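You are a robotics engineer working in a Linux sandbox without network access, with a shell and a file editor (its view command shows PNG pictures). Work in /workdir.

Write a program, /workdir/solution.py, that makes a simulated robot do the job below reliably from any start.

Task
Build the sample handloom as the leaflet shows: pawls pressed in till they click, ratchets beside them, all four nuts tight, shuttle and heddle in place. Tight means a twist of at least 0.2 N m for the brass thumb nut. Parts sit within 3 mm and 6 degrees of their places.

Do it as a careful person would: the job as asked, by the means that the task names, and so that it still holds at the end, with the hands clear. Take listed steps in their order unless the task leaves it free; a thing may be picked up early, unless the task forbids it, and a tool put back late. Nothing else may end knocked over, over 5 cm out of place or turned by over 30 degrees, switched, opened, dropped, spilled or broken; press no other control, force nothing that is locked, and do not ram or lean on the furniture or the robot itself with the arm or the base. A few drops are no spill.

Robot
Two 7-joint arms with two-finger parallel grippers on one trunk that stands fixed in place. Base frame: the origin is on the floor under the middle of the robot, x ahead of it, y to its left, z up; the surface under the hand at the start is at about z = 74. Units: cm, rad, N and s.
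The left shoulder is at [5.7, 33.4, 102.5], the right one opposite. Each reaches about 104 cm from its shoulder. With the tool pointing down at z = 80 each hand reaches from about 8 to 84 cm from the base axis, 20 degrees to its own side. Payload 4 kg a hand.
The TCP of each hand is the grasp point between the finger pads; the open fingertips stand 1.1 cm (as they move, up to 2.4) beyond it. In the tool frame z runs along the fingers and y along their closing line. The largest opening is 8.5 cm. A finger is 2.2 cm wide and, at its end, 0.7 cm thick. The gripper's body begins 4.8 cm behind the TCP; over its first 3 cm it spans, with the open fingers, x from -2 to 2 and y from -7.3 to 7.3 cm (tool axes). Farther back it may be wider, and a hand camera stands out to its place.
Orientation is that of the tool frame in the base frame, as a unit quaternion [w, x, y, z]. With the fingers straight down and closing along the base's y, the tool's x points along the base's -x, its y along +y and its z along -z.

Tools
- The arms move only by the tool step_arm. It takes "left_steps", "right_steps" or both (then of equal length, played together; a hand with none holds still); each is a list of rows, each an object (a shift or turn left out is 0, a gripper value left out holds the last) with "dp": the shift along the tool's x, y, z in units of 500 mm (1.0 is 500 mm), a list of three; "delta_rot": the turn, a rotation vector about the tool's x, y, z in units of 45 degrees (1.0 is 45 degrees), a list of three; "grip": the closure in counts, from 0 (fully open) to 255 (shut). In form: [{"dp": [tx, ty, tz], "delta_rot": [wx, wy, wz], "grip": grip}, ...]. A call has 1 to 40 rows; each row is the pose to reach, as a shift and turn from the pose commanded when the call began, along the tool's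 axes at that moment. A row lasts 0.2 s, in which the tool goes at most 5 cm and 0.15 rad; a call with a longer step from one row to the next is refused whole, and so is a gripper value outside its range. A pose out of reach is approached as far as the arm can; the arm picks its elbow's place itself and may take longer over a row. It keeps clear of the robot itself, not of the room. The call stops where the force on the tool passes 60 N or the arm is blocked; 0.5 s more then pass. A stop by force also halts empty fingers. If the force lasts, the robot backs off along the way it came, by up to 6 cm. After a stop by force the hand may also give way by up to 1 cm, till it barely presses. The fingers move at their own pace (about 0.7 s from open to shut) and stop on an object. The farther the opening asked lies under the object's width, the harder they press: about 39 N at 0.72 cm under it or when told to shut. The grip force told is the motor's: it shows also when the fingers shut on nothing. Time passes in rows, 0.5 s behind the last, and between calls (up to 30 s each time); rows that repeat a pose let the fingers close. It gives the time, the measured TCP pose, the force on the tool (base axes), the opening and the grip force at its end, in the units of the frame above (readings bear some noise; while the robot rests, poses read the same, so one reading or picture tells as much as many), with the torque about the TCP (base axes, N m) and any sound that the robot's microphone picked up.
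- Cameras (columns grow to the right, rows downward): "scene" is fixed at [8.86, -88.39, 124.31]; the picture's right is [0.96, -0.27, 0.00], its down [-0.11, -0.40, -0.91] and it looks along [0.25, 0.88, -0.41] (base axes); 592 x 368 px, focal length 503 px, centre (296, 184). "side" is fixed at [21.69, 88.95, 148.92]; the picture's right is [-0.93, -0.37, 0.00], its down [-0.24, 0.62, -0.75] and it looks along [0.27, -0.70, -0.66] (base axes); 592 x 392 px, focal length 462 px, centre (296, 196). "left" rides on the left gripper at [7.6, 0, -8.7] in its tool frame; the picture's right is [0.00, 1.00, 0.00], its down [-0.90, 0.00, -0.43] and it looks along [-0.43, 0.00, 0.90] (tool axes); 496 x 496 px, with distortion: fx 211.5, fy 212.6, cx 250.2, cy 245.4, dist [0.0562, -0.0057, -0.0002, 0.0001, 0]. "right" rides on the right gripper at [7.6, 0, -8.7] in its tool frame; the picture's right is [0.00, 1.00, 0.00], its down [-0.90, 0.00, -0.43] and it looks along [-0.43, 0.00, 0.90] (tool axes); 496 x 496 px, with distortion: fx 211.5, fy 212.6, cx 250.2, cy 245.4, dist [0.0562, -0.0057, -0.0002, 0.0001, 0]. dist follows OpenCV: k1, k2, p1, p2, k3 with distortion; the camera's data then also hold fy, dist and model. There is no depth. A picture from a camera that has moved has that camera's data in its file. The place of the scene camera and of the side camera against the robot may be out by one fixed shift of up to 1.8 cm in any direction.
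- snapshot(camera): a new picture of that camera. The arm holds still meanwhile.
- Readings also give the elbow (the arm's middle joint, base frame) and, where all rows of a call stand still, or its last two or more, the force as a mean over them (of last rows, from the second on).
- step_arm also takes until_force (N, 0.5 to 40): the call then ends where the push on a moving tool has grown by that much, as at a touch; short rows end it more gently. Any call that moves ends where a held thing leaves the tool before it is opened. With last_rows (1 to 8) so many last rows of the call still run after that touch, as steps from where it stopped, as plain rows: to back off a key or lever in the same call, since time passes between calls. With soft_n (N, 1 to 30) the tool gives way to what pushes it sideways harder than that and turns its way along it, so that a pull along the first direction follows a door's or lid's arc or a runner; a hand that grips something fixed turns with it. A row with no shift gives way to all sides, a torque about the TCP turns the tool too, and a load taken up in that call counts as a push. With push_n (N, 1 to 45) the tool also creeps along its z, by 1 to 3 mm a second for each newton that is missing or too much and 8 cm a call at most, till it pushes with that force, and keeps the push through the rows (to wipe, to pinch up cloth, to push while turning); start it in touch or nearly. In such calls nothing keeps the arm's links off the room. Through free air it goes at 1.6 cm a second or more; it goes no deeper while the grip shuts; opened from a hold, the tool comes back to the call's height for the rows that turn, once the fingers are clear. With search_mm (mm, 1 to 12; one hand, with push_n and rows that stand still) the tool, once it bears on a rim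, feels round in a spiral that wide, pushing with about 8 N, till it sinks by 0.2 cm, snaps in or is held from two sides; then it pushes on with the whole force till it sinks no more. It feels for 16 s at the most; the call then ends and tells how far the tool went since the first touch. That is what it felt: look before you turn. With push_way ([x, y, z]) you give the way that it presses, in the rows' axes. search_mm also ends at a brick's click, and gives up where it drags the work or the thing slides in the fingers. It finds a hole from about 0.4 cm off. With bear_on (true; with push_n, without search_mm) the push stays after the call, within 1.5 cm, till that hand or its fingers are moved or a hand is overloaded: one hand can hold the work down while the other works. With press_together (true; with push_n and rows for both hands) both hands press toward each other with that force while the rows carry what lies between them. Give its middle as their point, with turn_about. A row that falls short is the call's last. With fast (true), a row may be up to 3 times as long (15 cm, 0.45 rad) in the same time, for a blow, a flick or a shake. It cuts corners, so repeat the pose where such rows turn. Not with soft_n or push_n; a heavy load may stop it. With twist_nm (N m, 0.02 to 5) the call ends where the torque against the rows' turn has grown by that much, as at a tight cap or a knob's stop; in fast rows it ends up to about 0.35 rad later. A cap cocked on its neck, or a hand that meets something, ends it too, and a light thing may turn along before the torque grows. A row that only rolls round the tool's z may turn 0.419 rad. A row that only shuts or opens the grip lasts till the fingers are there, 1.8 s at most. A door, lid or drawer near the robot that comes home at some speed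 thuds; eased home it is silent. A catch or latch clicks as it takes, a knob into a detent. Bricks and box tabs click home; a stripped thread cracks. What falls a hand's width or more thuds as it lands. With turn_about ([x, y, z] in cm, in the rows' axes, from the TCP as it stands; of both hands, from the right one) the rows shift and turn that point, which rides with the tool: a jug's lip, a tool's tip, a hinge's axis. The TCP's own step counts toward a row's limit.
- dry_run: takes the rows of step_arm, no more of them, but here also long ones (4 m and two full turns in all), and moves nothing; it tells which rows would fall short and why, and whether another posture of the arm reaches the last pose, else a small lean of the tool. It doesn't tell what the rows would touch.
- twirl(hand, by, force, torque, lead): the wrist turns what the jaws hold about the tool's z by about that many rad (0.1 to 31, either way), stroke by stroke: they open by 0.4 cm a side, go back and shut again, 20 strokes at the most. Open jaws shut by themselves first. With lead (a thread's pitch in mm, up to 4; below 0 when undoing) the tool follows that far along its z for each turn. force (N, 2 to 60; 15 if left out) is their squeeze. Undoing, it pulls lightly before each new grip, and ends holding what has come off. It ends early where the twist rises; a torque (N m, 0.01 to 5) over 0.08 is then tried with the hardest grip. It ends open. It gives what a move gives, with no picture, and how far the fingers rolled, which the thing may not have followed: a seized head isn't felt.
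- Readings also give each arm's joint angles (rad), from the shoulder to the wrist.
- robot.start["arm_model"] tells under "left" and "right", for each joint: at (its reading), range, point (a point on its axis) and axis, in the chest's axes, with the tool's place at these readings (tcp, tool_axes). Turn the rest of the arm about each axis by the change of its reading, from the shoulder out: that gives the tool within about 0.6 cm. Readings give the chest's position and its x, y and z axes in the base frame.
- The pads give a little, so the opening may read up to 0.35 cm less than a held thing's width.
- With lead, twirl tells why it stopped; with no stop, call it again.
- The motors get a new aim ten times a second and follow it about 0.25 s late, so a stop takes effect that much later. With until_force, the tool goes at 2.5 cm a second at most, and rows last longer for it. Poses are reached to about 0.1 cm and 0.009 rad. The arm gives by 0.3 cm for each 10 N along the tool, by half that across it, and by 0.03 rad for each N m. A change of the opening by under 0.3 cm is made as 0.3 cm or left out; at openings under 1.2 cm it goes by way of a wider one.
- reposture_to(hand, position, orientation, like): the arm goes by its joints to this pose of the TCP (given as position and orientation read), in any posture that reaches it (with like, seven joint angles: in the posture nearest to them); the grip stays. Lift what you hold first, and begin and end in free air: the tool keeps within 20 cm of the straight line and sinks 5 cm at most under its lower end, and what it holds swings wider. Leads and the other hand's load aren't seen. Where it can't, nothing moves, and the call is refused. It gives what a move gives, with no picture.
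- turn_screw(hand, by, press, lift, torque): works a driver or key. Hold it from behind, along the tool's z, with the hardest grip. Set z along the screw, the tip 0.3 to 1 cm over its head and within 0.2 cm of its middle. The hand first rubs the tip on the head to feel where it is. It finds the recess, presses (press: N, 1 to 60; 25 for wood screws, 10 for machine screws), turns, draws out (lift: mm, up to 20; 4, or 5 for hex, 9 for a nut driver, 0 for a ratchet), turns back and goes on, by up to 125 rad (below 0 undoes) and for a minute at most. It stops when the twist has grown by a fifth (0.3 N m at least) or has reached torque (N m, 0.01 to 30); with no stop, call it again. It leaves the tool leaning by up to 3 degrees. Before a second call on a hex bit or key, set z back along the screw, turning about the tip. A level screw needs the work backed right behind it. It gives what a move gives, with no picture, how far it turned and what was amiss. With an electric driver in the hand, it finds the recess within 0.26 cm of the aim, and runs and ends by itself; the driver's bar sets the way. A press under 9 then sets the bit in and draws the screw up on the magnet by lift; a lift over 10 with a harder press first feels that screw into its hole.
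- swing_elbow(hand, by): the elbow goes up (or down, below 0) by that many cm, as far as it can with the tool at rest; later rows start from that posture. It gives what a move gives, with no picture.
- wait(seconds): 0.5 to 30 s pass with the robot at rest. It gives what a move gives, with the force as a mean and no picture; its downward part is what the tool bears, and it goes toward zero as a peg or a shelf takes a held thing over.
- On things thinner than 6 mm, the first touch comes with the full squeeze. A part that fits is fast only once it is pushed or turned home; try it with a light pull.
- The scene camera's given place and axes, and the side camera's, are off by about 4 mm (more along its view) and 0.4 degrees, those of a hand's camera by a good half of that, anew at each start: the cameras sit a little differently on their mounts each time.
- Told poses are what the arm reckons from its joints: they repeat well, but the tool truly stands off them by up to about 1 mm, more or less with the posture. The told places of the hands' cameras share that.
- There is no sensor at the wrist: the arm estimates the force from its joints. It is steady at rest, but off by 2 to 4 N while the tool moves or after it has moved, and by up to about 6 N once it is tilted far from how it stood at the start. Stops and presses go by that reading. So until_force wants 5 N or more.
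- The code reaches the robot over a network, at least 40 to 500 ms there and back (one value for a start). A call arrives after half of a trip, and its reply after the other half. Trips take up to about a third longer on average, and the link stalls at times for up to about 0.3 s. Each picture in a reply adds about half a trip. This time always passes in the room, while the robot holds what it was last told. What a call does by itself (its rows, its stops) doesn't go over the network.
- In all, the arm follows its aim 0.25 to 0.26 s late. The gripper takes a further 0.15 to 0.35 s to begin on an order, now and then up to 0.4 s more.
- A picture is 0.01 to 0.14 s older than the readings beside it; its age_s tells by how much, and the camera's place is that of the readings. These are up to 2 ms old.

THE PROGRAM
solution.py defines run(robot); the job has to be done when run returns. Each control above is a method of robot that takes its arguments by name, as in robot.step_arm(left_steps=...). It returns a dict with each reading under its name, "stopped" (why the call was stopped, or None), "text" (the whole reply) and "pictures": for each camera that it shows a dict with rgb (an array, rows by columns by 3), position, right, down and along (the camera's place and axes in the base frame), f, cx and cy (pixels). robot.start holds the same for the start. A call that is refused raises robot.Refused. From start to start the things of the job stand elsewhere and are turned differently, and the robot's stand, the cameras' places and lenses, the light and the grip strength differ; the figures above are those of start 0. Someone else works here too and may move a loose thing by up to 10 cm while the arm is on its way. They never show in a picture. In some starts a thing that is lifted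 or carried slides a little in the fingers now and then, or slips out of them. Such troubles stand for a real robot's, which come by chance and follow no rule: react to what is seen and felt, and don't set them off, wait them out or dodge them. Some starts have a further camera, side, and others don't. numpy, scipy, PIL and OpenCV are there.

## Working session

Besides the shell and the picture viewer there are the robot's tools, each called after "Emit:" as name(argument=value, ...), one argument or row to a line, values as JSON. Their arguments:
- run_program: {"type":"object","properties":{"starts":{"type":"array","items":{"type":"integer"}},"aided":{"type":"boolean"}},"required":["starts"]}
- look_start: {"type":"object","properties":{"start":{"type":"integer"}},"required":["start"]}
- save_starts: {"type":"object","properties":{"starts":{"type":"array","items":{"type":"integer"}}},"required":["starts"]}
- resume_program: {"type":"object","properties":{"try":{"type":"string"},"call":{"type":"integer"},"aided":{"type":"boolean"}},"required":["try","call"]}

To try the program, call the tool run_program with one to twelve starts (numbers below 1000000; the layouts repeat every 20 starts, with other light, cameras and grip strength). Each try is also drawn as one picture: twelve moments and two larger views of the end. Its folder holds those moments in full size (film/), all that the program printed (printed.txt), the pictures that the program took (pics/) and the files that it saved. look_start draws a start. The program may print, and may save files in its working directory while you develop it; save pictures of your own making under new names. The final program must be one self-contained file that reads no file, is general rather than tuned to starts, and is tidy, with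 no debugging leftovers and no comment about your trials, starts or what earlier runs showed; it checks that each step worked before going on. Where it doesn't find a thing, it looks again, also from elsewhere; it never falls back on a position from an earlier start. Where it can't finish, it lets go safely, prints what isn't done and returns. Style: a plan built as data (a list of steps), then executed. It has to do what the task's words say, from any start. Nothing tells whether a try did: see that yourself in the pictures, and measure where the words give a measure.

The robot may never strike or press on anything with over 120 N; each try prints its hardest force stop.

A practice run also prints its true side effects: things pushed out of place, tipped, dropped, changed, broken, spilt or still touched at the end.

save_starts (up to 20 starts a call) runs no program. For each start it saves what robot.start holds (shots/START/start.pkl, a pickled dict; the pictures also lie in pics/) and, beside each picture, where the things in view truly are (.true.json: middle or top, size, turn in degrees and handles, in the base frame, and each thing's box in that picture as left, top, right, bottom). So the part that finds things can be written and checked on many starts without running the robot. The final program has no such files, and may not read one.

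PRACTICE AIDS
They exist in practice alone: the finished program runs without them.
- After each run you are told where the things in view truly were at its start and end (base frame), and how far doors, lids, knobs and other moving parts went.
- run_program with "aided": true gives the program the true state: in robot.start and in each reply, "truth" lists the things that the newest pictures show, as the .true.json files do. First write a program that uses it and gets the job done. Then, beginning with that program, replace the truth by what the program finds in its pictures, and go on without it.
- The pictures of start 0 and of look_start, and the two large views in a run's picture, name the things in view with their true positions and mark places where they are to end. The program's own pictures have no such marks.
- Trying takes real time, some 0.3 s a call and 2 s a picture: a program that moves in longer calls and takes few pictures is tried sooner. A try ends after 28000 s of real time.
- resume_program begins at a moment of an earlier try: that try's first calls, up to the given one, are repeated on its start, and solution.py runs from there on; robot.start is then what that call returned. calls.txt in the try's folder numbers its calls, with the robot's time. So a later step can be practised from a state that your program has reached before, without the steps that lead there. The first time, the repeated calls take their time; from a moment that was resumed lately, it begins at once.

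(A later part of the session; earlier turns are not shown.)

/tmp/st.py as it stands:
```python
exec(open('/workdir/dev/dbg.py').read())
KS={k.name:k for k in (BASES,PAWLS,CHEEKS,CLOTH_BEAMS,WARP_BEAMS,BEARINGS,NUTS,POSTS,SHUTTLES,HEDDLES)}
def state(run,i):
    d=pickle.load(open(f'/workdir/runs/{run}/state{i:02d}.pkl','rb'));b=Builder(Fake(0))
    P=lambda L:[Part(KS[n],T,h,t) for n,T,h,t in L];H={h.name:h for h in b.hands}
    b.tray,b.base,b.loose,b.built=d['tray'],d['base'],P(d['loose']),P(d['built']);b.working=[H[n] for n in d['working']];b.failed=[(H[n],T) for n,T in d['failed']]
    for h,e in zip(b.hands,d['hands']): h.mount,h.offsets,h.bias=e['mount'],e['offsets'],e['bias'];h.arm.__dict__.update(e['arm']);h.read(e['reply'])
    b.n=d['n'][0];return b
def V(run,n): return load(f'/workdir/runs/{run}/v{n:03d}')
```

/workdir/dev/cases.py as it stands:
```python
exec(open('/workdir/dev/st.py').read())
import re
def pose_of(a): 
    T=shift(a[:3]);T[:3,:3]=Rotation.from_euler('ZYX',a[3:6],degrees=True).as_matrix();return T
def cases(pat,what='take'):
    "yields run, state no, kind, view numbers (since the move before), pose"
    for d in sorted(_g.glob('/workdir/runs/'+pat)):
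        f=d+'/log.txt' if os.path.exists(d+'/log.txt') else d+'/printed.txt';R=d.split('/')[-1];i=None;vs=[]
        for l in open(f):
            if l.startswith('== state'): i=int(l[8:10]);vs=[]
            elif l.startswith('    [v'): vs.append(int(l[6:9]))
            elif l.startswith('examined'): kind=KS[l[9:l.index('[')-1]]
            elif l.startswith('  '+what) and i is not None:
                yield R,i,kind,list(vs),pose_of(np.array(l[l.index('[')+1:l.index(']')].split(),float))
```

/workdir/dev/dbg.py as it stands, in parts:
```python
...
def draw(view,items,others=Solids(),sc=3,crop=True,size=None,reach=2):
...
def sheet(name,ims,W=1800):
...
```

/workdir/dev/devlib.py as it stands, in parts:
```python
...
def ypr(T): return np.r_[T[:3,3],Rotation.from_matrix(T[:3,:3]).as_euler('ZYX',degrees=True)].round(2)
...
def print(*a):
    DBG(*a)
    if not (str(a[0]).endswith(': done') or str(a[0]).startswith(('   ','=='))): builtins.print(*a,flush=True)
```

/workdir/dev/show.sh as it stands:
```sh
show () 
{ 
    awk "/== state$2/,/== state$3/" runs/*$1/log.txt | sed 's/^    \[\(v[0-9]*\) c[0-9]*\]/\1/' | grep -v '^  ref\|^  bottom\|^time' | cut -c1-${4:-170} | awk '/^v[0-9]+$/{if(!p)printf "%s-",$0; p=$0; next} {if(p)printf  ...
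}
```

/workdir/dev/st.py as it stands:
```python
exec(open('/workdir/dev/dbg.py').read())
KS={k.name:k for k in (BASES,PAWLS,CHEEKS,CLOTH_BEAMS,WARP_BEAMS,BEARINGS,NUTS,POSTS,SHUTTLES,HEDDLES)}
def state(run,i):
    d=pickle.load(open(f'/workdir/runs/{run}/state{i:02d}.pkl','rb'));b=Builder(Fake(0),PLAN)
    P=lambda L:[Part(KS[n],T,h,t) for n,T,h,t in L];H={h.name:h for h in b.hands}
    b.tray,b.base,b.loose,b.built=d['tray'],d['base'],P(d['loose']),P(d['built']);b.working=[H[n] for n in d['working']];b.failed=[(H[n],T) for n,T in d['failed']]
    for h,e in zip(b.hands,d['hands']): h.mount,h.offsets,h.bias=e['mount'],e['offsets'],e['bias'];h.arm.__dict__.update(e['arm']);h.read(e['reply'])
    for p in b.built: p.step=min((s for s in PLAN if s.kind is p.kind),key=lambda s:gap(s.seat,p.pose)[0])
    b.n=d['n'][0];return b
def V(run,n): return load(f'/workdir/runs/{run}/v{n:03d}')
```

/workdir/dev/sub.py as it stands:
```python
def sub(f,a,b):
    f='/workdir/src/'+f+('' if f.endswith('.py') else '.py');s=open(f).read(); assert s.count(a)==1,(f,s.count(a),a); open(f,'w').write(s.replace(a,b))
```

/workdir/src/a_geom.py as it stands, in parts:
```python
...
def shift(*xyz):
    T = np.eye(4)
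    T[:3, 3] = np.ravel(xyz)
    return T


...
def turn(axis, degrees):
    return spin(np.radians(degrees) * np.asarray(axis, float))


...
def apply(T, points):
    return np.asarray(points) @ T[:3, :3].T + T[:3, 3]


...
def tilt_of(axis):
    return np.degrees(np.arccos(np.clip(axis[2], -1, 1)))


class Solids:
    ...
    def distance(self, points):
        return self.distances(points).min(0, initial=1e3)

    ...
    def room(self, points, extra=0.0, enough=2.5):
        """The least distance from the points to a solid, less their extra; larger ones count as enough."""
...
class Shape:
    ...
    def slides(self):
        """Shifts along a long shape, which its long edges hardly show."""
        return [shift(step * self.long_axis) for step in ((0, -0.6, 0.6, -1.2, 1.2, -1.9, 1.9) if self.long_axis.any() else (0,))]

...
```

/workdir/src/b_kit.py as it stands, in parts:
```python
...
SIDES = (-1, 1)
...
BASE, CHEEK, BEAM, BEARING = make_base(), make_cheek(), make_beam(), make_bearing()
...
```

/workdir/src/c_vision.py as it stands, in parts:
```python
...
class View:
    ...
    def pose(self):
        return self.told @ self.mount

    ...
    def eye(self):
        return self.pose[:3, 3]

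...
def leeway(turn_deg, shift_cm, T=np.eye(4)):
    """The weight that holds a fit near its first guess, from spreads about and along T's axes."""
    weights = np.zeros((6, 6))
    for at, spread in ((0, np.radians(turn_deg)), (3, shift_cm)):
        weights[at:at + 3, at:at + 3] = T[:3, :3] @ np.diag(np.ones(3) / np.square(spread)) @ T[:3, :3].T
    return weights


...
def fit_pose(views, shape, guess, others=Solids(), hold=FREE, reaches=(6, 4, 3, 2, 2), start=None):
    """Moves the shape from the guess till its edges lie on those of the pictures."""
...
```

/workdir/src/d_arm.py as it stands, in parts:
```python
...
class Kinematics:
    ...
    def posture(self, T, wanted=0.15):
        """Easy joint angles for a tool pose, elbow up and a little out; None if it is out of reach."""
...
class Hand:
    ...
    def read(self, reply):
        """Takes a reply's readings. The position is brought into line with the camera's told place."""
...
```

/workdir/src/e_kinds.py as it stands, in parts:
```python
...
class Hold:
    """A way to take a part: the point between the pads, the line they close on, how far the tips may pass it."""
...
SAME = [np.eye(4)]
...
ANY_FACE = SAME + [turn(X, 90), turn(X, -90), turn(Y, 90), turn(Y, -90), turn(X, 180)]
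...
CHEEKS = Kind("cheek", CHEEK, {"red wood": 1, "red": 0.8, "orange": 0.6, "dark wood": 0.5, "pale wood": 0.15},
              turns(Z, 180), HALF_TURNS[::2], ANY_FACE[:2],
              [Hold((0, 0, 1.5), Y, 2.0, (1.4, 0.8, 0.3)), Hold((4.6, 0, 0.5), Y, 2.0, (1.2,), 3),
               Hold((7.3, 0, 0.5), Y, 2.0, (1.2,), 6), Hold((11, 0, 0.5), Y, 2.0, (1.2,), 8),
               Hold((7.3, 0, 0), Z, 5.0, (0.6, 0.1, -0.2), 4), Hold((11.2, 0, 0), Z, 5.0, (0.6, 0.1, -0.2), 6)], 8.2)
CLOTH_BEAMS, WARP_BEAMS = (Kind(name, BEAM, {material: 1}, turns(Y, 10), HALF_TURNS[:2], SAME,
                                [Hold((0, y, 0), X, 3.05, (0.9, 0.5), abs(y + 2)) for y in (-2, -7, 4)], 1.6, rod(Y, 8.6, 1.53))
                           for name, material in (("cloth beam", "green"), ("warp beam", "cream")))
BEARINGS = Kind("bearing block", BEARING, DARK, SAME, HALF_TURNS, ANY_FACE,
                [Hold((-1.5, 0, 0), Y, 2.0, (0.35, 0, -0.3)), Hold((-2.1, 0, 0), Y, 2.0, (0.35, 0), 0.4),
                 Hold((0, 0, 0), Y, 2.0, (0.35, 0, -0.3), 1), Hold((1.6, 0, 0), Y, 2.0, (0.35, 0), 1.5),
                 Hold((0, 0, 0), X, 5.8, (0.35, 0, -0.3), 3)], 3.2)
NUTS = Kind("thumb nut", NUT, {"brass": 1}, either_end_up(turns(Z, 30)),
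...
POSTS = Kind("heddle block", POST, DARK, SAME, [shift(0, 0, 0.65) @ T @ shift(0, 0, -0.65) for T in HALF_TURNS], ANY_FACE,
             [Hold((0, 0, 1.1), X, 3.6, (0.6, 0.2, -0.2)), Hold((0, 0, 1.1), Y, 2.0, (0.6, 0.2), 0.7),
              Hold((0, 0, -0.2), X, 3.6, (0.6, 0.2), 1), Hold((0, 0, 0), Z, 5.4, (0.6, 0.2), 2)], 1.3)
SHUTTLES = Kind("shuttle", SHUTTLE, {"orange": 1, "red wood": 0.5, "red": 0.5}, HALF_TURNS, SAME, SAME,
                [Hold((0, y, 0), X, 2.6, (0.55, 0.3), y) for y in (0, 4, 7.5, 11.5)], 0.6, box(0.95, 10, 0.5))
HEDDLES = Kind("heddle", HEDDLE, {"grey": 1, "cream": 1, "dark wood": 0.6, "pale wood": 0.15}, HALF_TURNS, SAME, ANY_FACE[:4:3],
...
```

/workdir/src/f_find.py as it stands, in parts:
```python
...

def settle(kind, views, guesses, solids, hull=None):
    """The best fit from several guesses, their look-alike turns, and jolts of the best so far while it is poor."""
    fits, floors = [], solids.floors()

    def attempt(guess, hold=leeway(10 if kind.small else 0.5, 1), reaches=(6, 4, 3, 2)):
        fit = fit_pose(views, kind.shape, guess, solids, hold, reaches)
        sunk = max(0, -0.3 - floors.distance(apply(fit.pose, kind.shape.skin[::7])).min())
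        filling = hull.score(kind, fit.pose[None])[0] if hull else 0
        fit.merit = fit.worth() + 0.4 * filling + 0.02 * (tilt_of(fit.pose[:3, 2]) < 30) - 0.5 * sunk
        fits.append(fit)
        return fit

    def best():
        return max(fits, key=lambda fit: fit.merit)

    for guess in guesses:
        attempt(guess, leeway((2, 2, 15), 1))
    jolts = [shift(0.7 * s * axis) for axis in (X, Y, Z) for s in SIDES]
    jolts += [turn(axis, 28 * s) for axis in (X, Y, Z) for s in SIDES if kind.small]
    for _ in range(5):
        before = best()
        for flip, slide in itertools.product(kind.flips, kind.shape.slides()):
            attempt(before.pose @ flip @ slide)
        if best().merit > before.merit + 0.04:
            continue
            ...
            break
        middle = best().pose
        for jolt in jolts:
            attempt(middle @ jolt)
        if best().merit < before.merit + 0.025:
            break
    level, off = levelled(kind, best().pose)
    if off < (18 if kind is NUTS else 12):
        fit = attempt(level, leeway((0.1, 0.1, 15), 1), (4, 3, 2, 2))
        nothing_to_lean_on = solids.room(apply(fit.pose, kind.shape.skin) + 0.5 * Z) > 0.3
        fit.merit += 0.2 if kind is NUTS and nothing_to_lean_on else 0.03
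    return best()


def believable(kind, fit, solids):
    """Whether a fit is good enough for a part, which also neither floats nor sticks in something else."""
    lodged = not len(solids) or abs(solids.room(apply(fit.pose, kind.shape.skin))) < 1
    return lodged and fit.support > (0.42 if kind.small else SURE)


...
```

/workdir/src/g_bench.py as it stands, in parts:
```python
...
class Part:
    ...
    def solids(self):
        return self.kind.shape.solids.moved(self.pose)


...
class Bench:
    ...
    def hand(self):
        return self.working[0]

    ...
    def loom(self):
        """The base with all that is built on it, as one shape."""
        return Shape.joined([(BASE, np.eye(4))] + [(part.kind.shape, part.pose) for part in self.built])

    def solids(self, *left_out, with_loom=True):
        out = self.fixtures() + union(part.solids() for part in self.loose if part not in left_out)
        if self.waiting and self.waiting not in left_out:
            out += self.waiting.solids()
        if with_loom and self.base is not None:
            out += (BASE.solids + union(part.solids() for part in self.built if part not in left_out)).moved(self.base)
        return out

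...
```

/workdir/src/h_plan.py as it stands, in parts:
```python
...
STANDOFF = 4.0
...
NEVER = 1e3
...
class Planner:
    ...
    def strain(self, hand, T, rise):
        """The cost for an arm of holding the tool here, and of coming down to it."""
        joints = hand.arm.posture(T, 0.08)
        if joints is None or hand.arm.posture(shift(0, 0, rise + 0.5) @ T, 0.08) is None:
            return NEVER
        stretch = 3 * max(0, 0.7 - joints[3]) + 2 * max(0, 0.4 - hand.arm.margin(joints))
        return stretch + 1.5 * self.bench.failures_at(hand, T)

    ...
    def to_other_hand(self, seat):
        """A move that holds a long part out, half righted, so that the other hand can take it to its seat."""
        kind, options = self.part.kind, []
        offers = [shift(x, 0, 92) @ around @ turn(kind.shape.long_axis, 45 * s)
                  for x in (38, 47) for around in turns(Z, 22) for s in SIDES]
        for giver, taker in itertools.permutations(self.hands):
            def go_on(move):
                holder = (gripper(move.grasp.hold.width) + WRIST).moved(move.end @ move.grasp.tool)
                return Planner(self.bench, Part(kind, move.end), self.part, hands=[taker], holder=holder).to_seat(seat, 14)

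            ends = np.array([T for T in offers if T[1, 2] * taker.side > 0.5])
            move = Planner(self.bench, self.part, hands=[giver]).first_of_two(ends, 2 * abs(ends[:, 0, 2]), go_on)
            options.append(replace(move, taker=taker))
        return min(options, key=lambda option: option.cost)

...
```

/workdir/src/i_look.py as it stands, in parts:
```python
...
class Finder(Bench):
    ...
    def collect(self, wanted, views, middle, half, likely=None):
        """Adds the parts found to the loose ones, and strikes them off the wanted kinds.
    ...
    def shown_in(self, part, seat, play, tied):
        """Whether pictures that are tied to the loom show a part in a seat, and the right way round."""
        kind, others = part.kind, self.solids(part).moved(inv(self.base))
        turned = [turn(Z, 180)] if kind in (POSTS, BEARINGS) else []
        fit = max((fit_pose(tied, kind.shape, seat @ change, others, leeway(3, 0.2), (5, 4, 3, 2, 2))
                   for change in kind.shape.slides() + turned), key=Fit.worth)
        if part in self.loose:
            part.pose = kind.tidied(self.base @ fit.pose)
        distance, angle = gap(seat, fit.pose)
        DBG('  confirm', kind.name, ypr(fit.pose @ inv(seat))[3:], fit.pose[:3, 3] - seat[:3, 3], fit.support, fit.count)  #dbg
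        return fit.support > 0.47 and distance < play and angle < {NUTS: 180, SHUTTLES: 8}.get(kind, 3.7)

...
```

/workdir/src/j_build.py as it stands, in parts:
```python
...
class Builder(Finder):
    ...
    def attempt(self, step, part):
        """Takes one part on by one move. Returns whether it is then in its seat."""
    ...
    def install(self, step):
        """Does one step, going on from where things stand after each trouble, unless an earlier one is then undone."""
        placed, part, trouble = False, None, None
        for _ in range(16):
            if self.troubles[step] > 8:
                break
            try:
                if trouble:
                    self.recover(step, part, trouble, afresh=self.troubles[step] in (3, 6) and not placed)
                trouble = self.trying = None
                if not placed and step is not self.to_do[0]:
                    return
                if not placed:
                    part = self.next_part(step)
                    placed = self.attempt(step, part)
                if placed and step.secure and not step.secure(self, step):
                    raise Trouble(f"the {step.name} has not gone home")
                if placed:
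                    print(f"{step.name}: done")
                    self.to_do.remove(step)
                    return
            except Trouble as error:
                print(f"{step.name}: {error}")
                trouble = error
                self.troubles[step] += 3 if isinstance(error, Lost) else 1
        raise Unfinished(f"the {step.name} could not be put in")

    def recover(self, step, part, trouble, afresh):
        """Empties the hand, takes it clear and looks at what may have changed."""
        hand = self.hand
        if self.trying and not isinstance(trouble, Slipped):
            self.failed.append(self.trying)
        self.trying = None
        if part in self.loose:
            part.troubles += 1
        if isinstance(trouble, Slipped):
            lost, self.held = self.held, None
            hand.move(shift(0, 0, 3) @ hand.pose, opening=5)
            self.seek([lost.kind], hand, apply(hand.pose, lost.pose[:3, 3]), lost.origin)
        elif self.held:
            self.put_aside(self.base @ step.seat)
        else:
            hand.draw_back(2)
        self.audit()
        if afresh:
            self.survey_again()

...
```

```bash
cd /workdir; source dev/show.sh; f() { grep -v ' base \[\|confirm' ; }; show 024_start132 00 01 150 | f | cut -c1-150| head -60; echo ------; show 024_start125 00 02 150 | f | grep 'move\|DROP\|slipped\|held\|!c\|in hand'
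```

```text
== state00 at call 59
v026-v027 examined cheek [59.45 20.01 77.33 0.17 -0.03 0] 0.79 2
move left cheek left True 0.15 [59.45 20.01 79.86 -179.83 0.03 180] [59.43 13.83 81.43 -179.72 0 -180] (0 0 1.50) 3.40
v028-v028   take left [59.46 20 77.29 -179.83 0.03 -0.01] by [-0.01 0.02 -0.03 0.01 0 0] 0.77 0.81 228
  held 2.00 [0.03 -0.05 -0.05 0.17 -0.09 0.01] [1 0.7 -0.4]
v029-v029     !c70 step_arm time_s: 129.5 | stopped in row 3 (left hand): the held thing left the tool; the commanded pose is now the measured one
left cheek: a cheek slipped out of the left hand
v030-v033 found cheek [59.53 19.93 77.3 -179.88 0 0] 0.84
v037-v038 examined cheek [59.53 19.94 77.31 -179.87 0.05 -0.01] 0.78 2
move left cheek left True 0.15 [59.52 19.94 79.85 -179.87 0.05 179.99] [59.46 13.8 81.43 -179.89 0 -180] (0 0 1.50) 3.40
v039-v039   take left [59.54 19.93 77.29 -179.86 0.04 -0.01] by [-0.01 0.01 -0.03 0.01 0 0] 0.76 0.85 228
  held 2.00 [0 0.03 -0.06 0.14 -0.07 -0.22] [0.2 0.9 0.9]
v040-v040 DROP [59.59 20.06 88.3 -179.89 0.04 -0.23]
    !c98 step_arm time_s: 172.8 | heard: thud
left cheek: a cheek slipped out of the left hand
v041-v044 found cheek [59.83 20.11 77.24 -179.88 0.01 0.01] 0.86
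v048-v049 examined cheek [59.82 20.11 77.3 -179.81 0.01 0] 0.83 2
move left cheek left True 0.15 [59.82 20.11 79.83 -179.81 0.01 180] [59.44 13.81 81.43 -179.9 0 -180] (0 0 1.50) 3.40
v050-v050   take left [59.82 20.09 77.27 -179.78 0.01 0] by [0 0.02 -0.03 0.03 0 0] 0.80 0.81 228
  held 2.00 [-0.02 -0.02 -0.05 -0.12 -0.11 -0.34] [1.5 -1.5 1.5]
v051-v051     !c127 step_arm time_s: 214.1 | stopped in row 3 (left hand): the held thing left the tool; the commanded pose is now the measured one
left cheek: a cheek slipped out of the left hand
v052-v055 found cheek [59.69 20.08 77.24 -179.35 0 0.01] 0.85
v059-v071 found cloth beam [54.67 -26.66 77.09 90.29 0 -0.02] 0.72
found warp beam [54.66 -18.93 77.11 90.3 0 -0.02] 0.72
found shuttle [59.52 -33.53 76.22 -89.74 -0.01 0.01] 0.72
found pawl [42.46 -10.56 77.81 -96.47 0 0.01] 0.66
found pawl [42.2 -4.69 76.83 -90.63 0.37 0.28] 0.82
found thumb nut [69.27 -42.8 75.4 0 0 0] 0.78
found thumb nut [64.03 -40.02 75.41 0 0 -0.01] 0.78
found thumb nut [66.24 50.62 74.87 13.81 48.4 0] 0.45
found thumb nut [58.78 -41.72 75.42 0 0 0] 0.79
found heddle [59.53 30.54 79.17 90.1 0.08 -0.05] 0.72
found cheek [59.49 25.22 77.26 0.15 -0.12 -0.01] 0.82
found cheek [59.72 20.13 77.27 0.64 -0.09 -0.05] 0.80
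found bearing block [43.1 37.93 75.42 -19.61 -1.19 -0.15] 0.78
found heddle block [78.59 44.09 74.97 -62.69 0 -89.99] 0.80
found bearing block [42.68 31.24 75.44 23.71 -1.24 0.23] 0.79
found bearing block [45.58 45.2 75.22 56.91 6.07 121.97] 0.66
found bearing block [41.41 25.88 75.39 1.79 -0.01 0] 0.79
found heddle block [69.47 36.02 77.62 0.49 0 0] 0.72
v072-v073 examined cheek [59.69 20.13 77.27 0.7 -0.02 0] 0.81 2
move left cheek left True 0.16 [59.69 20.13 79.8 -179.3 0.02 -180] [59.45 13.8 81.43 -179.87 0 -180] (0 0 1.50) 3.40
v074-v074   take left [59.7 20.1 77.25 -179.24 0.01 0] by [-0.01 0.03 -0.02 0.06 0 0] 0.78 0.81 228
  held 2.00 [0.05 0.02 0.06 -0.04 0.13 -0.23] [0 -1.1 0.8]
v075-v076   in hand ([0 0 0] 0.31) ([0 0.65 0] 0.77) 170
  lowered [0.03 0.01 -0.06] [-2 -0.6 4.5]
left cheek: done
== state01 at call 203
------
move left cheek left True 0.15 [64.39 20.02 79.85 -179.78 0 179.98] [64.44 13.83 81.43 179.97 0 -180] (0 0 1.50) 3.40
  held 2.01 [0 -0.02 0.03 0.41 0.34 0.13] [0.2 -1.2 2.3]
v029-v029     !c72 step_arm time_s: 124.3 | stopped in row 3 (left hand): the held thing left the tool; the commanded pose is now the measured one
left cheek: a cheek slipped out of the left hand
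move left cheek left True 0.15 [64.47 19.83 79.8 -180 0.01 -179.96] [64.4 13.83 81.43 -179.84 0 -180] (0 0 1.50) 3.40
  held 2.01 [-0.05 0.02 0.01 0.43 -0.1 -0.04] [-1.9 -1.9 2]
v040-v040 DROP [64.49 16.85 90.28 179.91 0.01 0]
left cheek: a cheek slipped out of the left hand
move left cheek left True 1.90 [64.42 24.95 79.71 -179.77 0 170] [64.39 13.82 81.43 -179.87 0 180] (0 0 1.50) 3.40
  held 2.01 [0.02 -0.02 -0.09 0.2 -0.03 0.36] [-0.4 -2.4 0.9]
v051-v052   in hand ([0 0 0] 0.84) 144
move right cheek left False 16.62 [53.23 8.59 79.4 -179.29 -0.01 170] [35.93 2.2 93.43 176 0 -135] (11.20 0 0) 5.80
  held 5.07 [-0.06 0.02 -0.09 0.13 -0.31 0.25] [-0.6 -1.3 2.4]
v058-v058 DROP [64.4 9.06 82.44 -179.51 -0.02 -99.71]
    !c156 step_arm time_s: 251.7 | stopped in row 1 (left hand): the held thing left the tool; the commanded pose is now the measured one
right cheek: a cheek slipped out of the left hand
move right cheek left False 17.31 [52.74 8.68 79.45 -178.14 0 169.99] [35.93 2.2 93.43 176 0 -135] (11.20 0 0) 5.80
  held 5.13 [-0.02 -0.06 0.08 -0.02 0.08 0.26] [0.5 -1.7 1.5]
v069-v069     !c189 step_arm time_s: 296.7 | stopped in row 7 (left hand): the held thing left the tool; the commanded pose is now the measured one
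right cheek: a cheek slipped out of the left hand
move right cheek left False 14.27 [68.95 8.56 78.89 -4.8 0 -170] [54.3 1.07 93.07 0 0 135] (7.30 0 0) 5.80
  held 5.20 [-0.06 0 0 0.01 0.27 0] [-0.1 0.2 0.4]
v080-v081   in hand ([0 0 0] 0.20) ([-0.04 0.17 12.27] 0.53) 63
  held 2.01 [0.06 -0.01 -0.02 0.02 0.12 -0.14] [0.5 -1.5 0.7]
v085-v086   in hand ([0 0 0] 0.76) 167
```

```bash
cd /workdir; source dev/show.sh; f() { grep -v ' base \[\|confirm' ; }; show 024_start118 07 99 150 | f | head -50; echo -----; show 024_start103 02 03 150 | f | grep -v '^found [bchpst]' | head -30
```

```text
== state07 at call 564
v182-v183 examined heddle [56.97 25.8 79.1 90.25 0.1 -0.02] 0.48 2
v184-v184 examined heddle [59.48 26.61 79.01 90.21 5.17 0.14] 0.71 3
move heddle left True 0.62 [59.49 27.1 84.43 0.19 0.14 174.83] [59.48 -2.41 92.05 -89.52 0 180] (0 0 3.70) 2.60
v185-v185   take left [59.47 26.61 79.01 90.24 5.61 0.27] by [0 0.01 0.01 0.03 0.45 0.13] 0.69 1.01 118
  held 1.25 [0.02 0.28 0 0.22 -0.21 -0.57] [-0.3 -2.1 0.8]
v186-v186 DROP [59.41 26.58 89.98 90.14 5.62 0.26]
    !c581 step_arm time_s: 1091.2 | heard: thud
heddle: a heddle slipped out of the left hand
v187-v190 found heddle [59.33 25.57 79.96 90.32 -2.04 -1.3] 0.56
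v194-v195 examined heddle [53.54 25.58 79.63 90.45 -4.68 -0.05] 0.48 2
v196-v196 examined heddle [53.54 25.51 79.57 90.41 -4.12 0.44] 0.46 3
found heddle [59.62 21.5 75.95 92.93 83.03 2.6] 0.81
A heddle is no longer where it was.
v197-v198 examined heddle [59.56 21.5 76.13 90.48 78.2 0.18] 0.83 2
v199-v200 examined heddle [59.59 21.49 76.08 89.72 79.55 -0.49] 0.92 2
move heddle right False 12.13 [53.08 24.63 79.35 0.2 -0.09 -169.55] [40.53 0.97 96.49 -2 0 -135] (0 6.50 3.70) 2.80
v201-v201   take right [59.59 21.51 76.07 90.02 79.34 -0.2] by [0.01 0 0.01 0.05 -0.2 0] 0.90 0.79 164
  held 1.52 [-0.01 0.05 -0.03 -0.14 0.09 0.01] [-0.8 0.4 2.5]
v202-v202     !c632 step_arm time_s: 1200.0 | heard: thud | stopped in row 9 (right hand): the held thing left the tool; the commanded pose is now the measured 
heddle: a heddle slipped out of the right hand
    !c633 step_arm time_s: 1201.2 | heard: thud, thud
v203-v236 found heddle [74.35 -16.66 79.48 -1.46 -14.51 0.04] 0.59
v240-v241 examined heddle [74.09 -16.79 80.08 -2.03 -14.86 -0.16] 0.31 2
v242-v242 examined heddle [74.1 -16.76 80.07 -1.99 -14.89 -0.26] 0.26 3
A heddle is no longer where it was.
v243-v276 heddle: a heddle is not to be found
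v280-v313 heddle: a heddle is not to be found
v317-v350 heddle: a heddle is not to be found
Stopped: the heddle could not be put in. Not done: heddle.
-----
== state02 at call 102
v040-v041 examined warp beam [44.68 -18.8 77.26 90.04 0 -0.01] 0.85 2
move warp beam left True 0.56 [46.68 -18.8 78.73 -179.96 0.01 180] [59.27 0.28 82.59 89.47 0 180] (0 -2 0) 4.45
v042-v042   take left [44.67 -18.83 77.24 -89.94 0 -179.99] by [0.03 0 0.01 -0.02 0 0] 0.79 0.73 167
  held 3.04 [0.01 0.02 -0.09 0.06 0.01 -0.23] [-0.5 -1 1.4]
v043-v043 DROP [58.53 -4.62 92.24 106.64 -0.1 179.98]
warp beam: a warp beam slipped out of the left hand
v044-v077 warp beam: a warp beam is not to be found
v081-v114 found warp beam [56.34 -1.14 79.86 -50.64 0 -13.98] 0.83
v115-v116 examined warp beam [56.37 -1.1 79.79 -50.74 0 -14.22] 0.83 2
v117-v117 examined warp beam [56.38 -1.09 79.81 -50.72 0 -14.25] 0.83 3
A warp beam is no longer where it was.
v118-v151 found warp beam [56.35 -1.14 79.85 -50.59 0 -13.88] 0.84
v152-v153 examined warp beam [56.38 -1.09 79.79 -50.74 0 -14.22] 0.85 2
v154-v154 examined warp beam [56.37 -1.1 79.8 -50.71 0 -14.1] 0.83 3
A warp beam is no longer where it was.
v155-v173 found warp beam [56.38 -1.15 79.83 -50.65 0 -13.95] 0.88
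v174-v175 examined warp beam [56.37 -1.1 79.76 -50.72 0 -14.25] 0.85 2
v176-v176 examined warp beam [56.36 -1.11 79.77 -50.69 0 -14.11] 0.83 3
A warp beam is no longer where it was.
v177-v195 found warp beam [56.37 -1.1 79.85 -50.71 0 -14.13] 0.86
v196-v197 examined warp beam [56.38 -1.09 79.78 -50.74 0 -14.24] 0.84 2
v198-v198 examined warp beam [56.36 -1.11 79.78 -50.72 0 -14.07] 0.83 3
A warp beam is no longer where it was.
v199-v217 found warp beam [56.36 -1.18 79.81 -50.55 0 -13.71] 0.89
v218-v219 examined warp beam [56.38 -1.09 79.81 -50.72 0 -14.3] 0.85 2
v220-v220 examined warp beam [56.37 -1.1 79.82 -50.69 0 -14.14] 0.83 3
A warp beam is no longer where it was.
v221-v254 found warp beam [56.36 -1.1 79.85 -50.64 0 -14.02] 0.76
v255-v256 examined warp beam [56.38 -1.1 79.76 -50.71 0 -14.21] 0.81 2
```

```bash
cd /workdir; cat > /tmp/a.py <<'E'
exec(open('/workdir/dev/cases.py').read())
R='024_start103';b=state(R,2);p=[p for p in b.loose if p.kind is WARP_BEAMS][0];sol=b.solids(p)
T=pose_of(np.array([56.37,-1.1,79.79,-50.74,0,-14.22]))
ims=[]
b.base=V(R,115).d['base'];sol=b.solids(p);print(ypr(b.base),sol.room(apply(T,BEAM.skin)))
for n in (115,116):
    v=V(R,n);ims.append(draw(v,[(BEAM,T),(b.loom(),b.base)],size=700))
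R='024_start125';b=state(R,6)
for t in V(R,b.n+8).d['truth']:
    if 'shuttle' in str(t.get('name')): print({k:t[k] for k in t if k!='box'})
for n in (b.n+5,b.n+6): ims.append(raw(V(R,n),1.2))
sheet('h',ims,1400)
E
python3 /tmp/a.py;  source dev/show.sh; show 024_start125 06 99 150 | head -8;  show 024_start103 02 03 150 | grep -v '^found [bchps]\|^found thumb' | tail -32
```

```text
[49.36  2.44 76.4  -0.45 -0.    0.  ] -1.0256916650930687
{'name': 'orange stick shuttle', 'centre': [64.5, -15.5, 80.1], 'size': [26.4, 2.6, 1.4], 'yaw': -50.0, 'tilt': 103, 'foot_top_z': [74.7, 85.4]}
== state06 at call 443
v140-v141 examined shuttle [64.41 -33.44 76.26 -90.03 0 0.02] 0.78 2
move shuttle right True 0.55 [64.41 -33.44 78.11 -0.03 -0.02 -180] [60.31 2.46 83 -89.77 0 180] (0 0 0) 4.00
v142-v142   take right [64.43 -33.47 76.26 89.94 0 179.98] by [-0.03 0.02 0 0.03 0 0] 0.76 0.77 160
  held 2.58 [-0.01 -0.04 0.02 -0.29 -0.13 -0.23] [-0.9 0.4 1.8]
v143-v143 DROP [65.29 -17.06 89.26 48.69 0.04 179.91]
shuttle: a shuttle slipped out of the right hand
v144-v177 shuttle: a shuttle is not to be found
v283-v283   in hand ([0 0 0] 0.87) 87
  base [49.38 2.52 76.4 -0.55] by [0 0.05 -0.01] 0.72 349
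  lowered [-0.02 0.01 0.59] [-1.1 2 1.4]
  pushed [0 0.01 0.57]
  searched [0.07 -0.46 -0.13] the right tool went since the first touch: [0.05, -0.42, -0.63] | stopped in row 3 (right hand): it sank and bears again
v284-v284   base [49.39 2.52 76.4 -0.85] by [0.01 0 -0.3] 0.72 451
v285-v285   base [49.4 2.52 76.4 -0.82] by [0.01 0 0.03] 0.78 591
  confirm warp beam [0.06 0 -0.07] [0.07 -0.41 -0.02] 0.75 351
v286-v286   base [49.43 2.52 76.4 -0.85] by [0.02 0.01 -0.04] 0.77 813
  confirm warp beam [0.06 0.01 -0.07] [0.07 -0.42 -0.03] 0.77 559
v287-v287   base [49.4 2.5 76.4 -0.8] by [-0.03 -0.02 0.05] 0.75 595
  confirm warp beam [0.05 0.01 -0.02] [0.07 -0.42 -0.02] 0.79 755
warp beam: the warp beam is not in its place
v288-v290   base [49.4 2.47 76.4 -0.72] by [0 -0.04 0.08] 0.76 2192
  confirm cheek [-0.22 -0.24 -0.15] [0.07 0.01 0.05] 0.81 795
  confirm cheek [-0.46 -0.12 0.16] [0.01 0.01 -0.01] 0.83 444
v291-v292 examined warp beam [59.45 1.94 81.15 -0.58 0 -0.03] 0.83 2
move warp beam left True 0.15 [59.43 -0.06 82.62 89.42 0.03 180] [59.37 0.34 82.59 89.28 0 -180] (0 -2 0) 4.45
v293-v293   take left [59.43 1.94 81.14 179.41 0 -179.97] by [0.02 0 0.01 0.01 0 0] 0.76 0.66 163
  held 3.04 [0 0.01 0 0.06 -0.3 0.16] [-2.4 3 -0.1]
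v294-v295   in hand ([0 0 0] 0.76) 82
  base [49.35 2.45 76.4 -0.64] by [-0.05 -0.02 0.08] 0.73 456
v296-v296   in hand ([0 0 0] 0.62) 82
  base [49.33 2.45 76.4 -0.66] by [-0.02 -0.01 -0.01] 0.71 341
  lowered [-0 0.03 0.77] [0.1 0 -0.5]
  pushed [0.04 -0.02 0.6]
  searched [-0.11 0.04 -0.11] the left tool went since the first touch: [-0.14, 0.14, -0.63] | stopped in row 3 (left hand): it sank and bears again, 
v297-v297   base [49.3 2.48 76.4 -0.39] by [-0.03 0.03 0.27] 0.68 474
v298-v298   base [49.38 2.47 76.4 -0.41] by [0.08 -0.01 -0.02] 0.73 578
  confirm warp beam [-0.09 0 0] [-0.11 -0.02 0.04] 0.72 354
warp beam: done
== state03 at call 745
```

View /workdir/v/h.png

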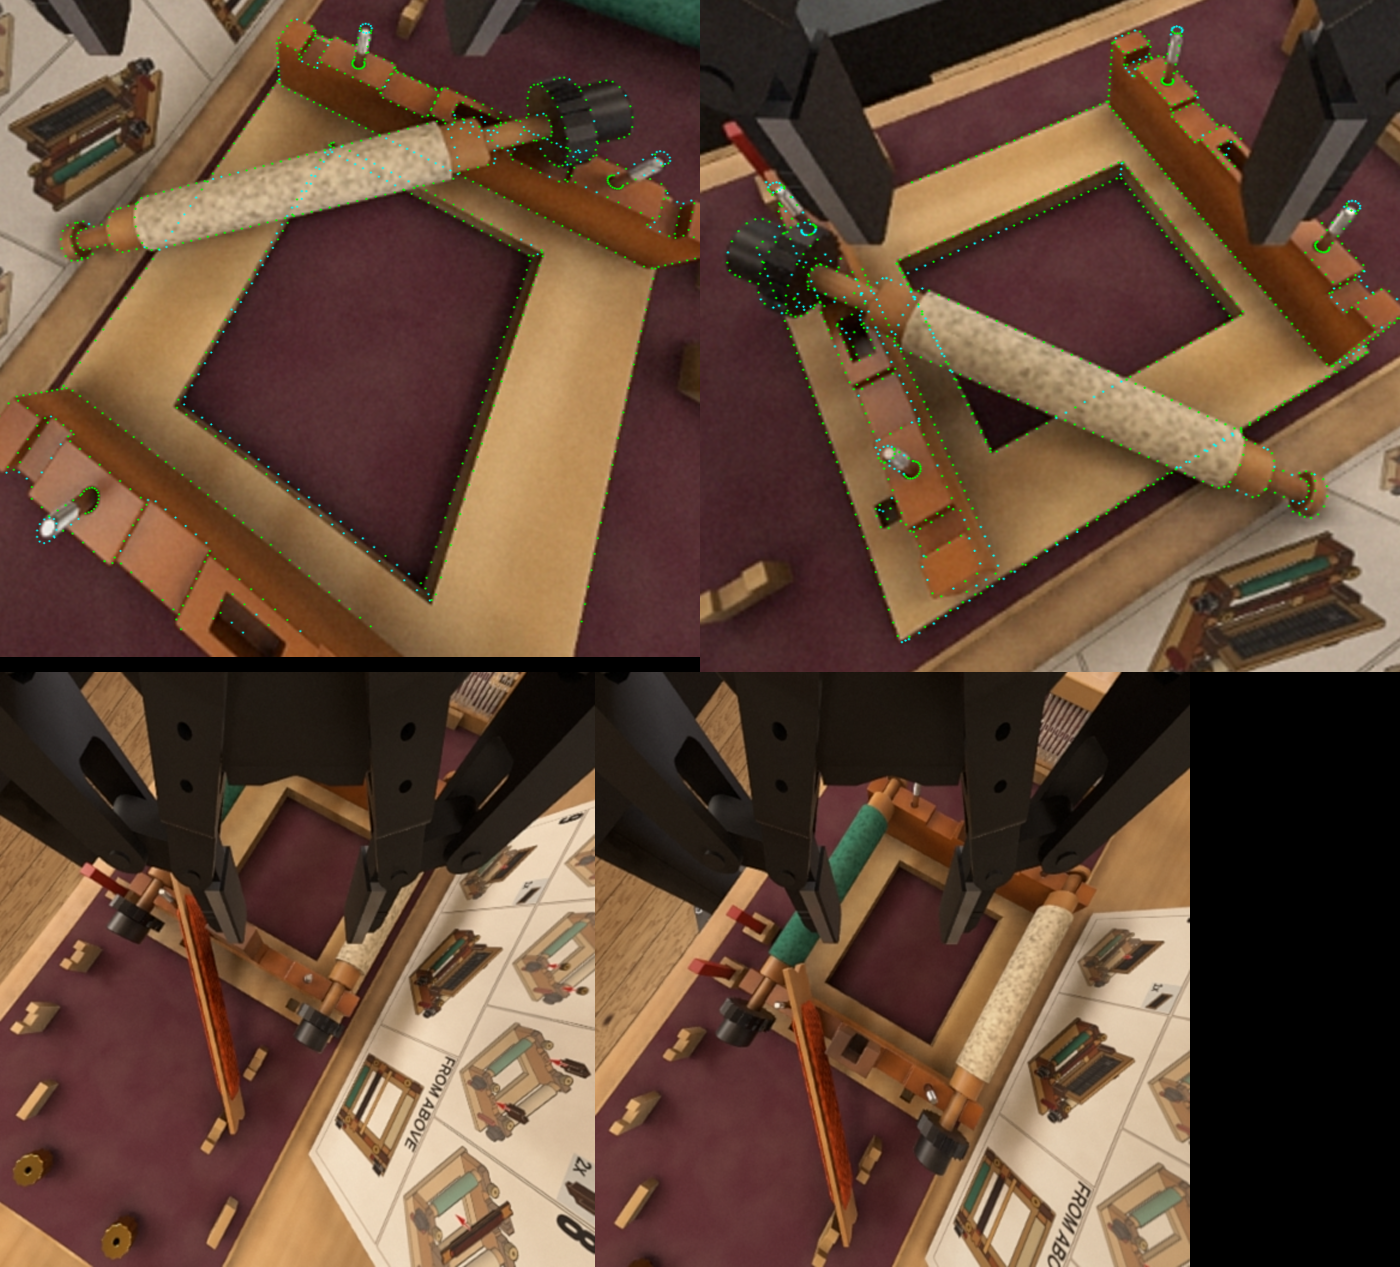

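```bash
cd /workdir; source dev/show.sh; show 024_start103 06 99 150 | grep 'shuttle\|lowered\|pushed\|searched\|DROP\|state' | head -20; echo ----; show 024_start137 01 03 150 | grep -v '^found [bhpstw]\|found cloth' | head -64
```

```text
== state06 at call 830
v323-v324 examined shuttle [49.53 -33.43 76.19 -90.15 0 0] 0.69 2
move shuttle right True 0.56 [49.53 -33.43 78.05 179.85 0 180] [45.56 2.58 83 89.5 0 -180] (0 0 0) 4.00
  lowered [0.01 0.01 -0.01] [0.1 0.7 0]
  confirm shuttle [0.1 0.03 0.02] [0.01 0.1 0.04] 0.74 338
shuttle: done
== state07 at call 859
v334-v334 DROP [51.57 13.82 92.31 144.98 0.11 0.08]
  confirm shuttle [0.03 -1.91 -0.27] [0.04 0.07 0.08] 0.78 557
  lowered [0.01 -0.02 0.02] [-1.3 0.6 0.2]
  confirm shuttle [-0.19 -7.85 0.22] [0.19 0.09 0.23] 0.74 420
  confirm shuttle [-0.14 -2.45 -1.47] [0.09 0.11 0] 0.57 417
----
== state01 at call 82
v033-v034 examined cheek [59.35 25.17 77.35 0.01 -0.01 0.01] 0.79 2
move right cheek left True 1.89 [59.35 24.87 79.85 0.01 -0.01 -169.99] [59.38 -9.3 81.43 0.06 0 -180] (0 0 1.50) 3.40
v035-v035   take left [59.35 25.17 77.3 0.05 -0.01 0.01] by [0 0 -0.04 0.04 0 0] 0.80 0.81 292
  held 2.00 [0.05 0.04 -0.09 0.16 0.12 -0.02] [-1.3 -1.2 -0.5]
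v036-v036 DROP [61.77 12.85 90.2 -0.04 -0.01 6.25]
    !c96 step_arm time_s: 181.7 | heard: thud
right cheek: a cheek slipped out of the left hand
v037-v070 found cheek [59.4 13.87 78.89 -179.96 0 0.05] 0.78
v071-v073   base [59.4 2.32 76.4 -0.04] by [0.04 0.12 -0.1] 0.66 1802
  confirm cheek [0.26 0.1 1.18] [-0.01 0.03 0.08] 0.71 449
v074-v075 examined cheek [59.39 13.85 78.87 -179.95 0.02 0] 0.80 2
move right cheek left True 0.15 [59.39 13.85 81.4 0.05 -0.02 180] [59.39 -9.18 81.43 -0.04 0 -180] (0 0 1.50) 3.40
v076-v076   take left [59.37 13.84 78.87 0.04 -0.02 0] by [-0.02 -0.01 0.01 -0.01 0 0] 0.76 0.71 194
  held 2.00 [-0.01 0.06 0.03 0.04 0.21 0.12] [0.5 -0.4 -0.3]
v077-v078   in hand ([0 0 0] 0.79) 129
  base [59.35 2.31 76.4 0.08] by [-0.05 -0.01 0.11] 0.41 385
v079-v081   base [59.4 2.36 76.4 0.02] by [0 0.04 0.05] 0.40 1905
  base [59.4 2.36 76.4 0.02] by [0 0.04 0.05] 0.40 1905
v082-v084   base [59.4 2.36 76.4 0] by [0 0.04 0.03] 0.40 3496
  base [59.4 2.36 76.4 0] by [0 0.04 0.03] 0.40 3496
right cheek: the loom is not to be found
v085-v085   in hand ([0 0 0] 0.35) ([0 0.4 0] 0.57) 129
  lowered [0.03 0.05 0.1] [0.3 -2.7 -0.8]
v086-v088   base [59.38 2.31 76.4 -0.01] by [-0.02 -0.02 0.03] 0.46 1890
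  confirm cheek [-0.17 -0.2 0.83] [-0.02 -0.06 0.15] 0.19 778
v089-v089   base [59.37 2.35 76.4 0.07] by [-0.01 0.04 0.08] 0.55 612
v090-v090   base [59.41 2.26 76.4 0.05] by [0.04 -0.09 -0.02] 0.41 555
v091-v091   base [59.35 2.37 76.4 -0.02] by [-0.01 0.03 -0.1] 0.40 429
v092-v092   base [59.4 2.3 76.4 0.04] by [0.03 -0.05 -0.03] 0.41 539
left cheek: it has come out of its place
== state20 at call 247
v093-v093   base [59.4 2.29 76.4 0] by [0.04 -0.06 -0.08] 0.67 263
v094-v094   base [59.39 2.27 76.4 0.03] by [-0.01 -0.03 0.03] 0.70 277
  confirm cheek [0.76 -0.96 3.34] [-0.02 0.05 -0.09] 0.19 537
v095-v095   base [59.39 2.32 76.4 0.16] by [-0.01 0.05 0.13] 0.58 214
  confirm cheek [0.13 -0.14 5.74] [-0.02 0.26 0.02] 0.20 876
v096-v096   base [59.42 2.31 76.4 0.1] by [0.03 -0.01 -0.06] 0.56 239
  confirm cheek [0.07 0.19 4.68] [-0.01 0.2 0.01] 0.19 1147
v097-v098 examined cheek [59.4 14.18 78.61 0.03 -0.01 8.58] 0.25 2
v099-v099 examined cheek [59.44 14.21 78.61 -0.08 0.01 8.39] 0.25 3
found cheek [61.74 10.3 77.36 179.84 0 89.99] 0.72
A cheek is no longer where it was.
v100-v101 examined cheek [61.75 10.29 77.37 179.82 0.01 90] 0.80 2
move left cheek right False 12.83 [54.84 10.31 78.84 -0.18 14.99 180] [40.04 -0.55 93.04 6.73 10.55 -134.01] (7.30 0 0) 6.40
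left cheek: the right hand cannot reach that far
v102-v104   base [59.43 2.32 76.4 -0.11] by [0.02 0.01 -0.21] 0.73 1249
found cheek [41.39 20.27 77.22 -89.88 -0.02 0.01] 0.81
found cheek [61.75 10.29 77.36 -0.15 0.01 -90.03] 0.78
v118-v119 examined cheek [61.72 10.3 77.35 -0.16 -0.02 -90.01] 0.75 2
move left cheek right False 12.95 [54.81 10.32 78.81 179.83 -14.98 -179.99] [31.04 -0.55 93.04 -173.27 -10.55 134.01] (7.30 0 0) 6.40
left cheek: the right hand cannot reach that far
v120-v122   base [59.41 2.33 76.4 -0.07] by [-0.02 0 0.04] 0.75 1254
v123-v124 examined cheek [61.74 10.27 77.39 -0.16 0 -90.01] 0.72 2
move left cheek left False 13.47 [54.83 10.29 78.86 -0.16 15 179.99] [53.91 1.04 93.04 -169.27 10.55 -134.01] (7.30 0 0) 6.40
v125-v125   take left [61.73 10.27 77.39 179.86 0 90.01] by [0.01 0 0 0 0.02 0] 0.72 0.64 93
  held 5.00 [-0.05 0.04 -0.09 -0.12 0.07 -0.14] [2 -0.2 -2.1]
v126-v126 DROP [61.7 10.26 78.39 -179.98 0.02 89.94]
left cheek: a cheek slipped out of the left hand
v127-v130 found cheek [61.67 10.26 77.33 -179.07 0.25 90.89] 0.75
v131-v133   base [59.39 2.32 76.4 0.01] by [-0.03 0 0.08] 0.84 1236
v134-v135 examined cheek [61.66 10.28 77.38 -179.24 0.01 90.01] 0.71 2
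move left cheek left False 13.47 [54.75 10.19 78.85 0.76 14.99 179.99] [53.91 1.04 93.04 -169.27 10.55 -134.01] (7.30 0 0) 6.40
v136-v136   take left [61.65 10.28 77.39 -179.22 0.01 90.01] by [0 0 0 0 0.02 0] 0.70 0.64 93
```

```bash
cd /workdir; cat > /tmp/e.py <<'E'
exec(open('/workdir/dev/sub.py').read())
sub('f_find','''def settle(kind, views, guesses, solids, hull=None):''','''def buried(kind, T, solids):
    """The share of a part's core that would lie inside other things."""
    return np.mean(solids.distance(apply(T, kind.inside)) < -0.05)


def settle(kind, views, guesses, solids, hull=None):''')
sub('f_find','''    def attempt(guess, hold=leeway(10 if kind.small else 0.5, 1), reaches=(6, 4, 3, 2)):
        fit = fit_pose(views, kind.shape, guess, solids, hold, reaches)
''','''    def attempt(guess, turns_by=10 if kind.small else 0.5 + 4 * kind.shape.long_axis, axes=None, reaches=(6, 4, 3, 2)):
        fit = fit_pose(views, kind.shape, guess, solids, leeway(turns_by, 1, guess if axes is None else axes), reaches)
''')
sub('f_find',"(tilt_of(fit.pose[:3, 2]) < 30) - 0.5 * sunk\n","(tilt_of(fit.pose[:3, 2]) < 30)\n        fit.merit -= 0.5 * sunk + max(0, buried(kind, fit.pose, solids) - 0.2)\n")
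sub('f_find',"attempt(guess, leeway((2, 2, 15), 1))","attempt(guess, (2, 2, 15), np.eye(4))")
sub('f_find',"attempt(level, leeway((0.1, 0.1, 15), 1), (4, 3, 2, 2))","attempt(level, (0.1, 0.1, 15), np.eye(4), (4, 3, 2, 2))")
sub('f_find','''    lodged = not len(solids) or abs(solids.room(apply(fit.pose, kind.shape.skin))) < 1
    return lodged and fit.support''','''    room = solids.room(apply(fit.pose, kind.shape.skin)) if len(solids) else 0
    lodged = -(1 if kind.small else 2.5) < room < 1 and buried(kind, fit.pose, solids) < 0.5
    return lodged and fit.support''')
sub('e_kinds','''HALF_TURNS, SAME, SAME,
                [Hold((0, y, 0), X, 2.6, (0.55, 0.3), y) for y in (0, 4, 7.5, 11.5)], 0.6''','''HALF_TURNS,
                SAME + [turn(Y, 35 * s) for s in SIDES], ANY_FACE[:4:3],
                [Hold((0, y, 0), X, 2.6, (0.55, 0.3), y) for y in (0, 4, 7.5, 11.5)] + [Hold((0, 6, 0), Z, 1.25, (0.3,), 8)],
                0.6''')
sub('h_plan','''        if joints is None or hand.arm.posture(shift(0, 0, rise + 0.5) @ T, 0.08) is None:
            return NEVER
''','''        ways_in = [shift(0, 0, rise + 0.5) @ T] + [T @ shift(0, 0, -STANDOFF)] * int(tilt_of(-T[:3, 2]) > 3)
        if joints is None or any(hand.arm.posture(way, 0.08) is None for way in ways_in):
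            return NEVER
''')
sub('h_plan','''        kind, options = self.part.kind, []
        offers = [shift(x, 0, 92) @ around @ turn(kind.shape.long_axis, 45 * s)
                  for x in (38, 47) for around in turns(Z, 22) for s in SIDES]
''','''        kind, options, middle = self.part.kind, [], self.bench.tray[:3, 3] * (1, 0.5, 0)
        offers = [shift(middle + (x, 0, 92)) @ around @ turn(kind.shape.long_axis, 45 * s)
                  for x in (-3, -10) for around in turns(Z, 22) for s in SIDES]
''')
sub('j_build',"afresh=self.troubles[step] in (3, 6) and not placed)","afresh=self.troubles[step] in (3, 6) and not placed)")
sub('j_build',"        if afresh:\n","        if afresh and not isinstance(trouble, Slipped):\n")
# look-alike seats
sub('i_look','''        turned = [turn(Z, 180)] if kind in (POSTS, BEARINGS) else []
''','''        amiss = {POSTS: [turn(Z, 180)], BEARINGS: [turn(Z, 180)],
                 SHUTTLES: [shift(0.3 * s, 0, 0.25 * seat[2, 2]) @ turn(Y, -10 * s * seat[2, 2]) for s in SIDES]}
''')
sub('i_look',"for change in kind.shape.slides() + turned)","for change in kind.shape.slides() + amiss.get(kind, []))")
sub('i_look',"SHUTTLES: 8}","SHUTTLES: 5.5}")
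E
python3 /tmp/e.py; cat > /tmp/a.py <<'E'
import warnings;warnings.simplefilter('ignore')
exec(open('/workdir/dev/cases.py').read())
def tr(v,name): return [(t['centre'],t['yaw'],t.get('tilt')) for t in v.d['truth'] or [] if name in t['name']]
for R,st,K,ns,mid in (('024_start125',6,SHUTTLES,range(144,148),(65.29,-17.06,89)),('024_start137',1,CHEEKS,range(37,41),(61.77,12.85,90)),('024_start103',2,WARP_BEAMS,range(44,48),(58.5,-4.6,92))):
    b=state(R,st);b.loose=[p for p in b.loose if p.kind is not K];n=len(b.loose);vs=[V(R,k) for k in ns];t=time.process_time()
    b.collect([K],vs,np.array(mid),14+K.shape.size)
    print(R,[ypr(p.pose) for p in b.loose[n:]],tr(vs[0],K.name),time.process_time()-t)
E
OMP_NUM_THREADS=1 python3 /tmp/a.py; grep -n 'confirm shuttle' -B7 runs/024_start103/log.txt | cut -c1-110 | tail -42
```

```text
024_start125 [array([ 64.44, -15.31,  79.91,  78.94,  63.64,  42.14])] [([64.5, -15.5, 80.1], -50.0, 103)] 3.8710910110000003
024_start137 [] [([59.5, 13.9, 78.9], -90.0, 0), ([61.8, 10.6, 78.9], -90.0, 41)] 16.687972318
024_start103 [array([ 56.38,  -1.05,  79.81, -50.58,   0.  , -14.38])] [([55.3, -2.1, 80.1], 138.0, 76)] 3.618982073999998
518-  in hand ([0 0 0] 0.87) 117
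519-  base [49.43 2.5 76.4 -0.89] by [-0.01 0 -0.06] 0.63 460
520-  lowered [0.01 0.01 -0.01] [0.1 0.7 0]
521-    [v329 c857]
522-  base [49.45 2.54 76.4 -0.78] by [0.02 0.04 0.11] 0.68 659
523-    [v330 c859]
524-  base [49.41 2.47 76.4 -0.73] by [-0.04 -0.07 0.05] 0.74 1115
525:  confirm shuttle [0.1 0.03 0.02] [0.01 0.1 0.04] 0.74 338
--
542-    [v337 c884]
543-    [v338 c886]
544-found heddle [54.2 8.75 81.47 40.17 60.24 67.76] 0.83
545-    [v339 c888]
546-    [v340 c890]
547-    [v341 c892]
548-  base [49.44 2.57 76.4 -0.48] by [0.02 0.1 0.24] 0.68 3407
549:  confirm shuttle [0.03 -1.91 -0.27] [0.04 0.07 0.08] 0.78 557
--
585-heddle: done
586-time 1829.00 cpu 406.03 MB 388
587-    [v354 c943]
588-    [v355 c946]
589-    [v356 c948]
590-  base [49.44 2.51 76.4 -0.57] by [0.02 -0.03 0.1] 0.67 3623
591-  confirm heddle [0.09 0.05 0.03] [-0.01 0.07 -0.03] 0.84 706
592:  confirm shuttle [-0.19 -7.85 0.22] [0.19 0.09 0.23] 0.74 420
593-    [v357 c949]
594-  base [49.44 2.42 76.4 -0.56] by [0.01 -0.09 0.02] 0.69 1324
595-    [v358 c953]
596-  base [49.49 2.49 76.4 -0.43] by [0.05 0.07 0.13] 0.64 1162
597:  confirm shuttle [-0.14 -2.45 -1.47] [0.09 0.11 0] 0.57 417
```

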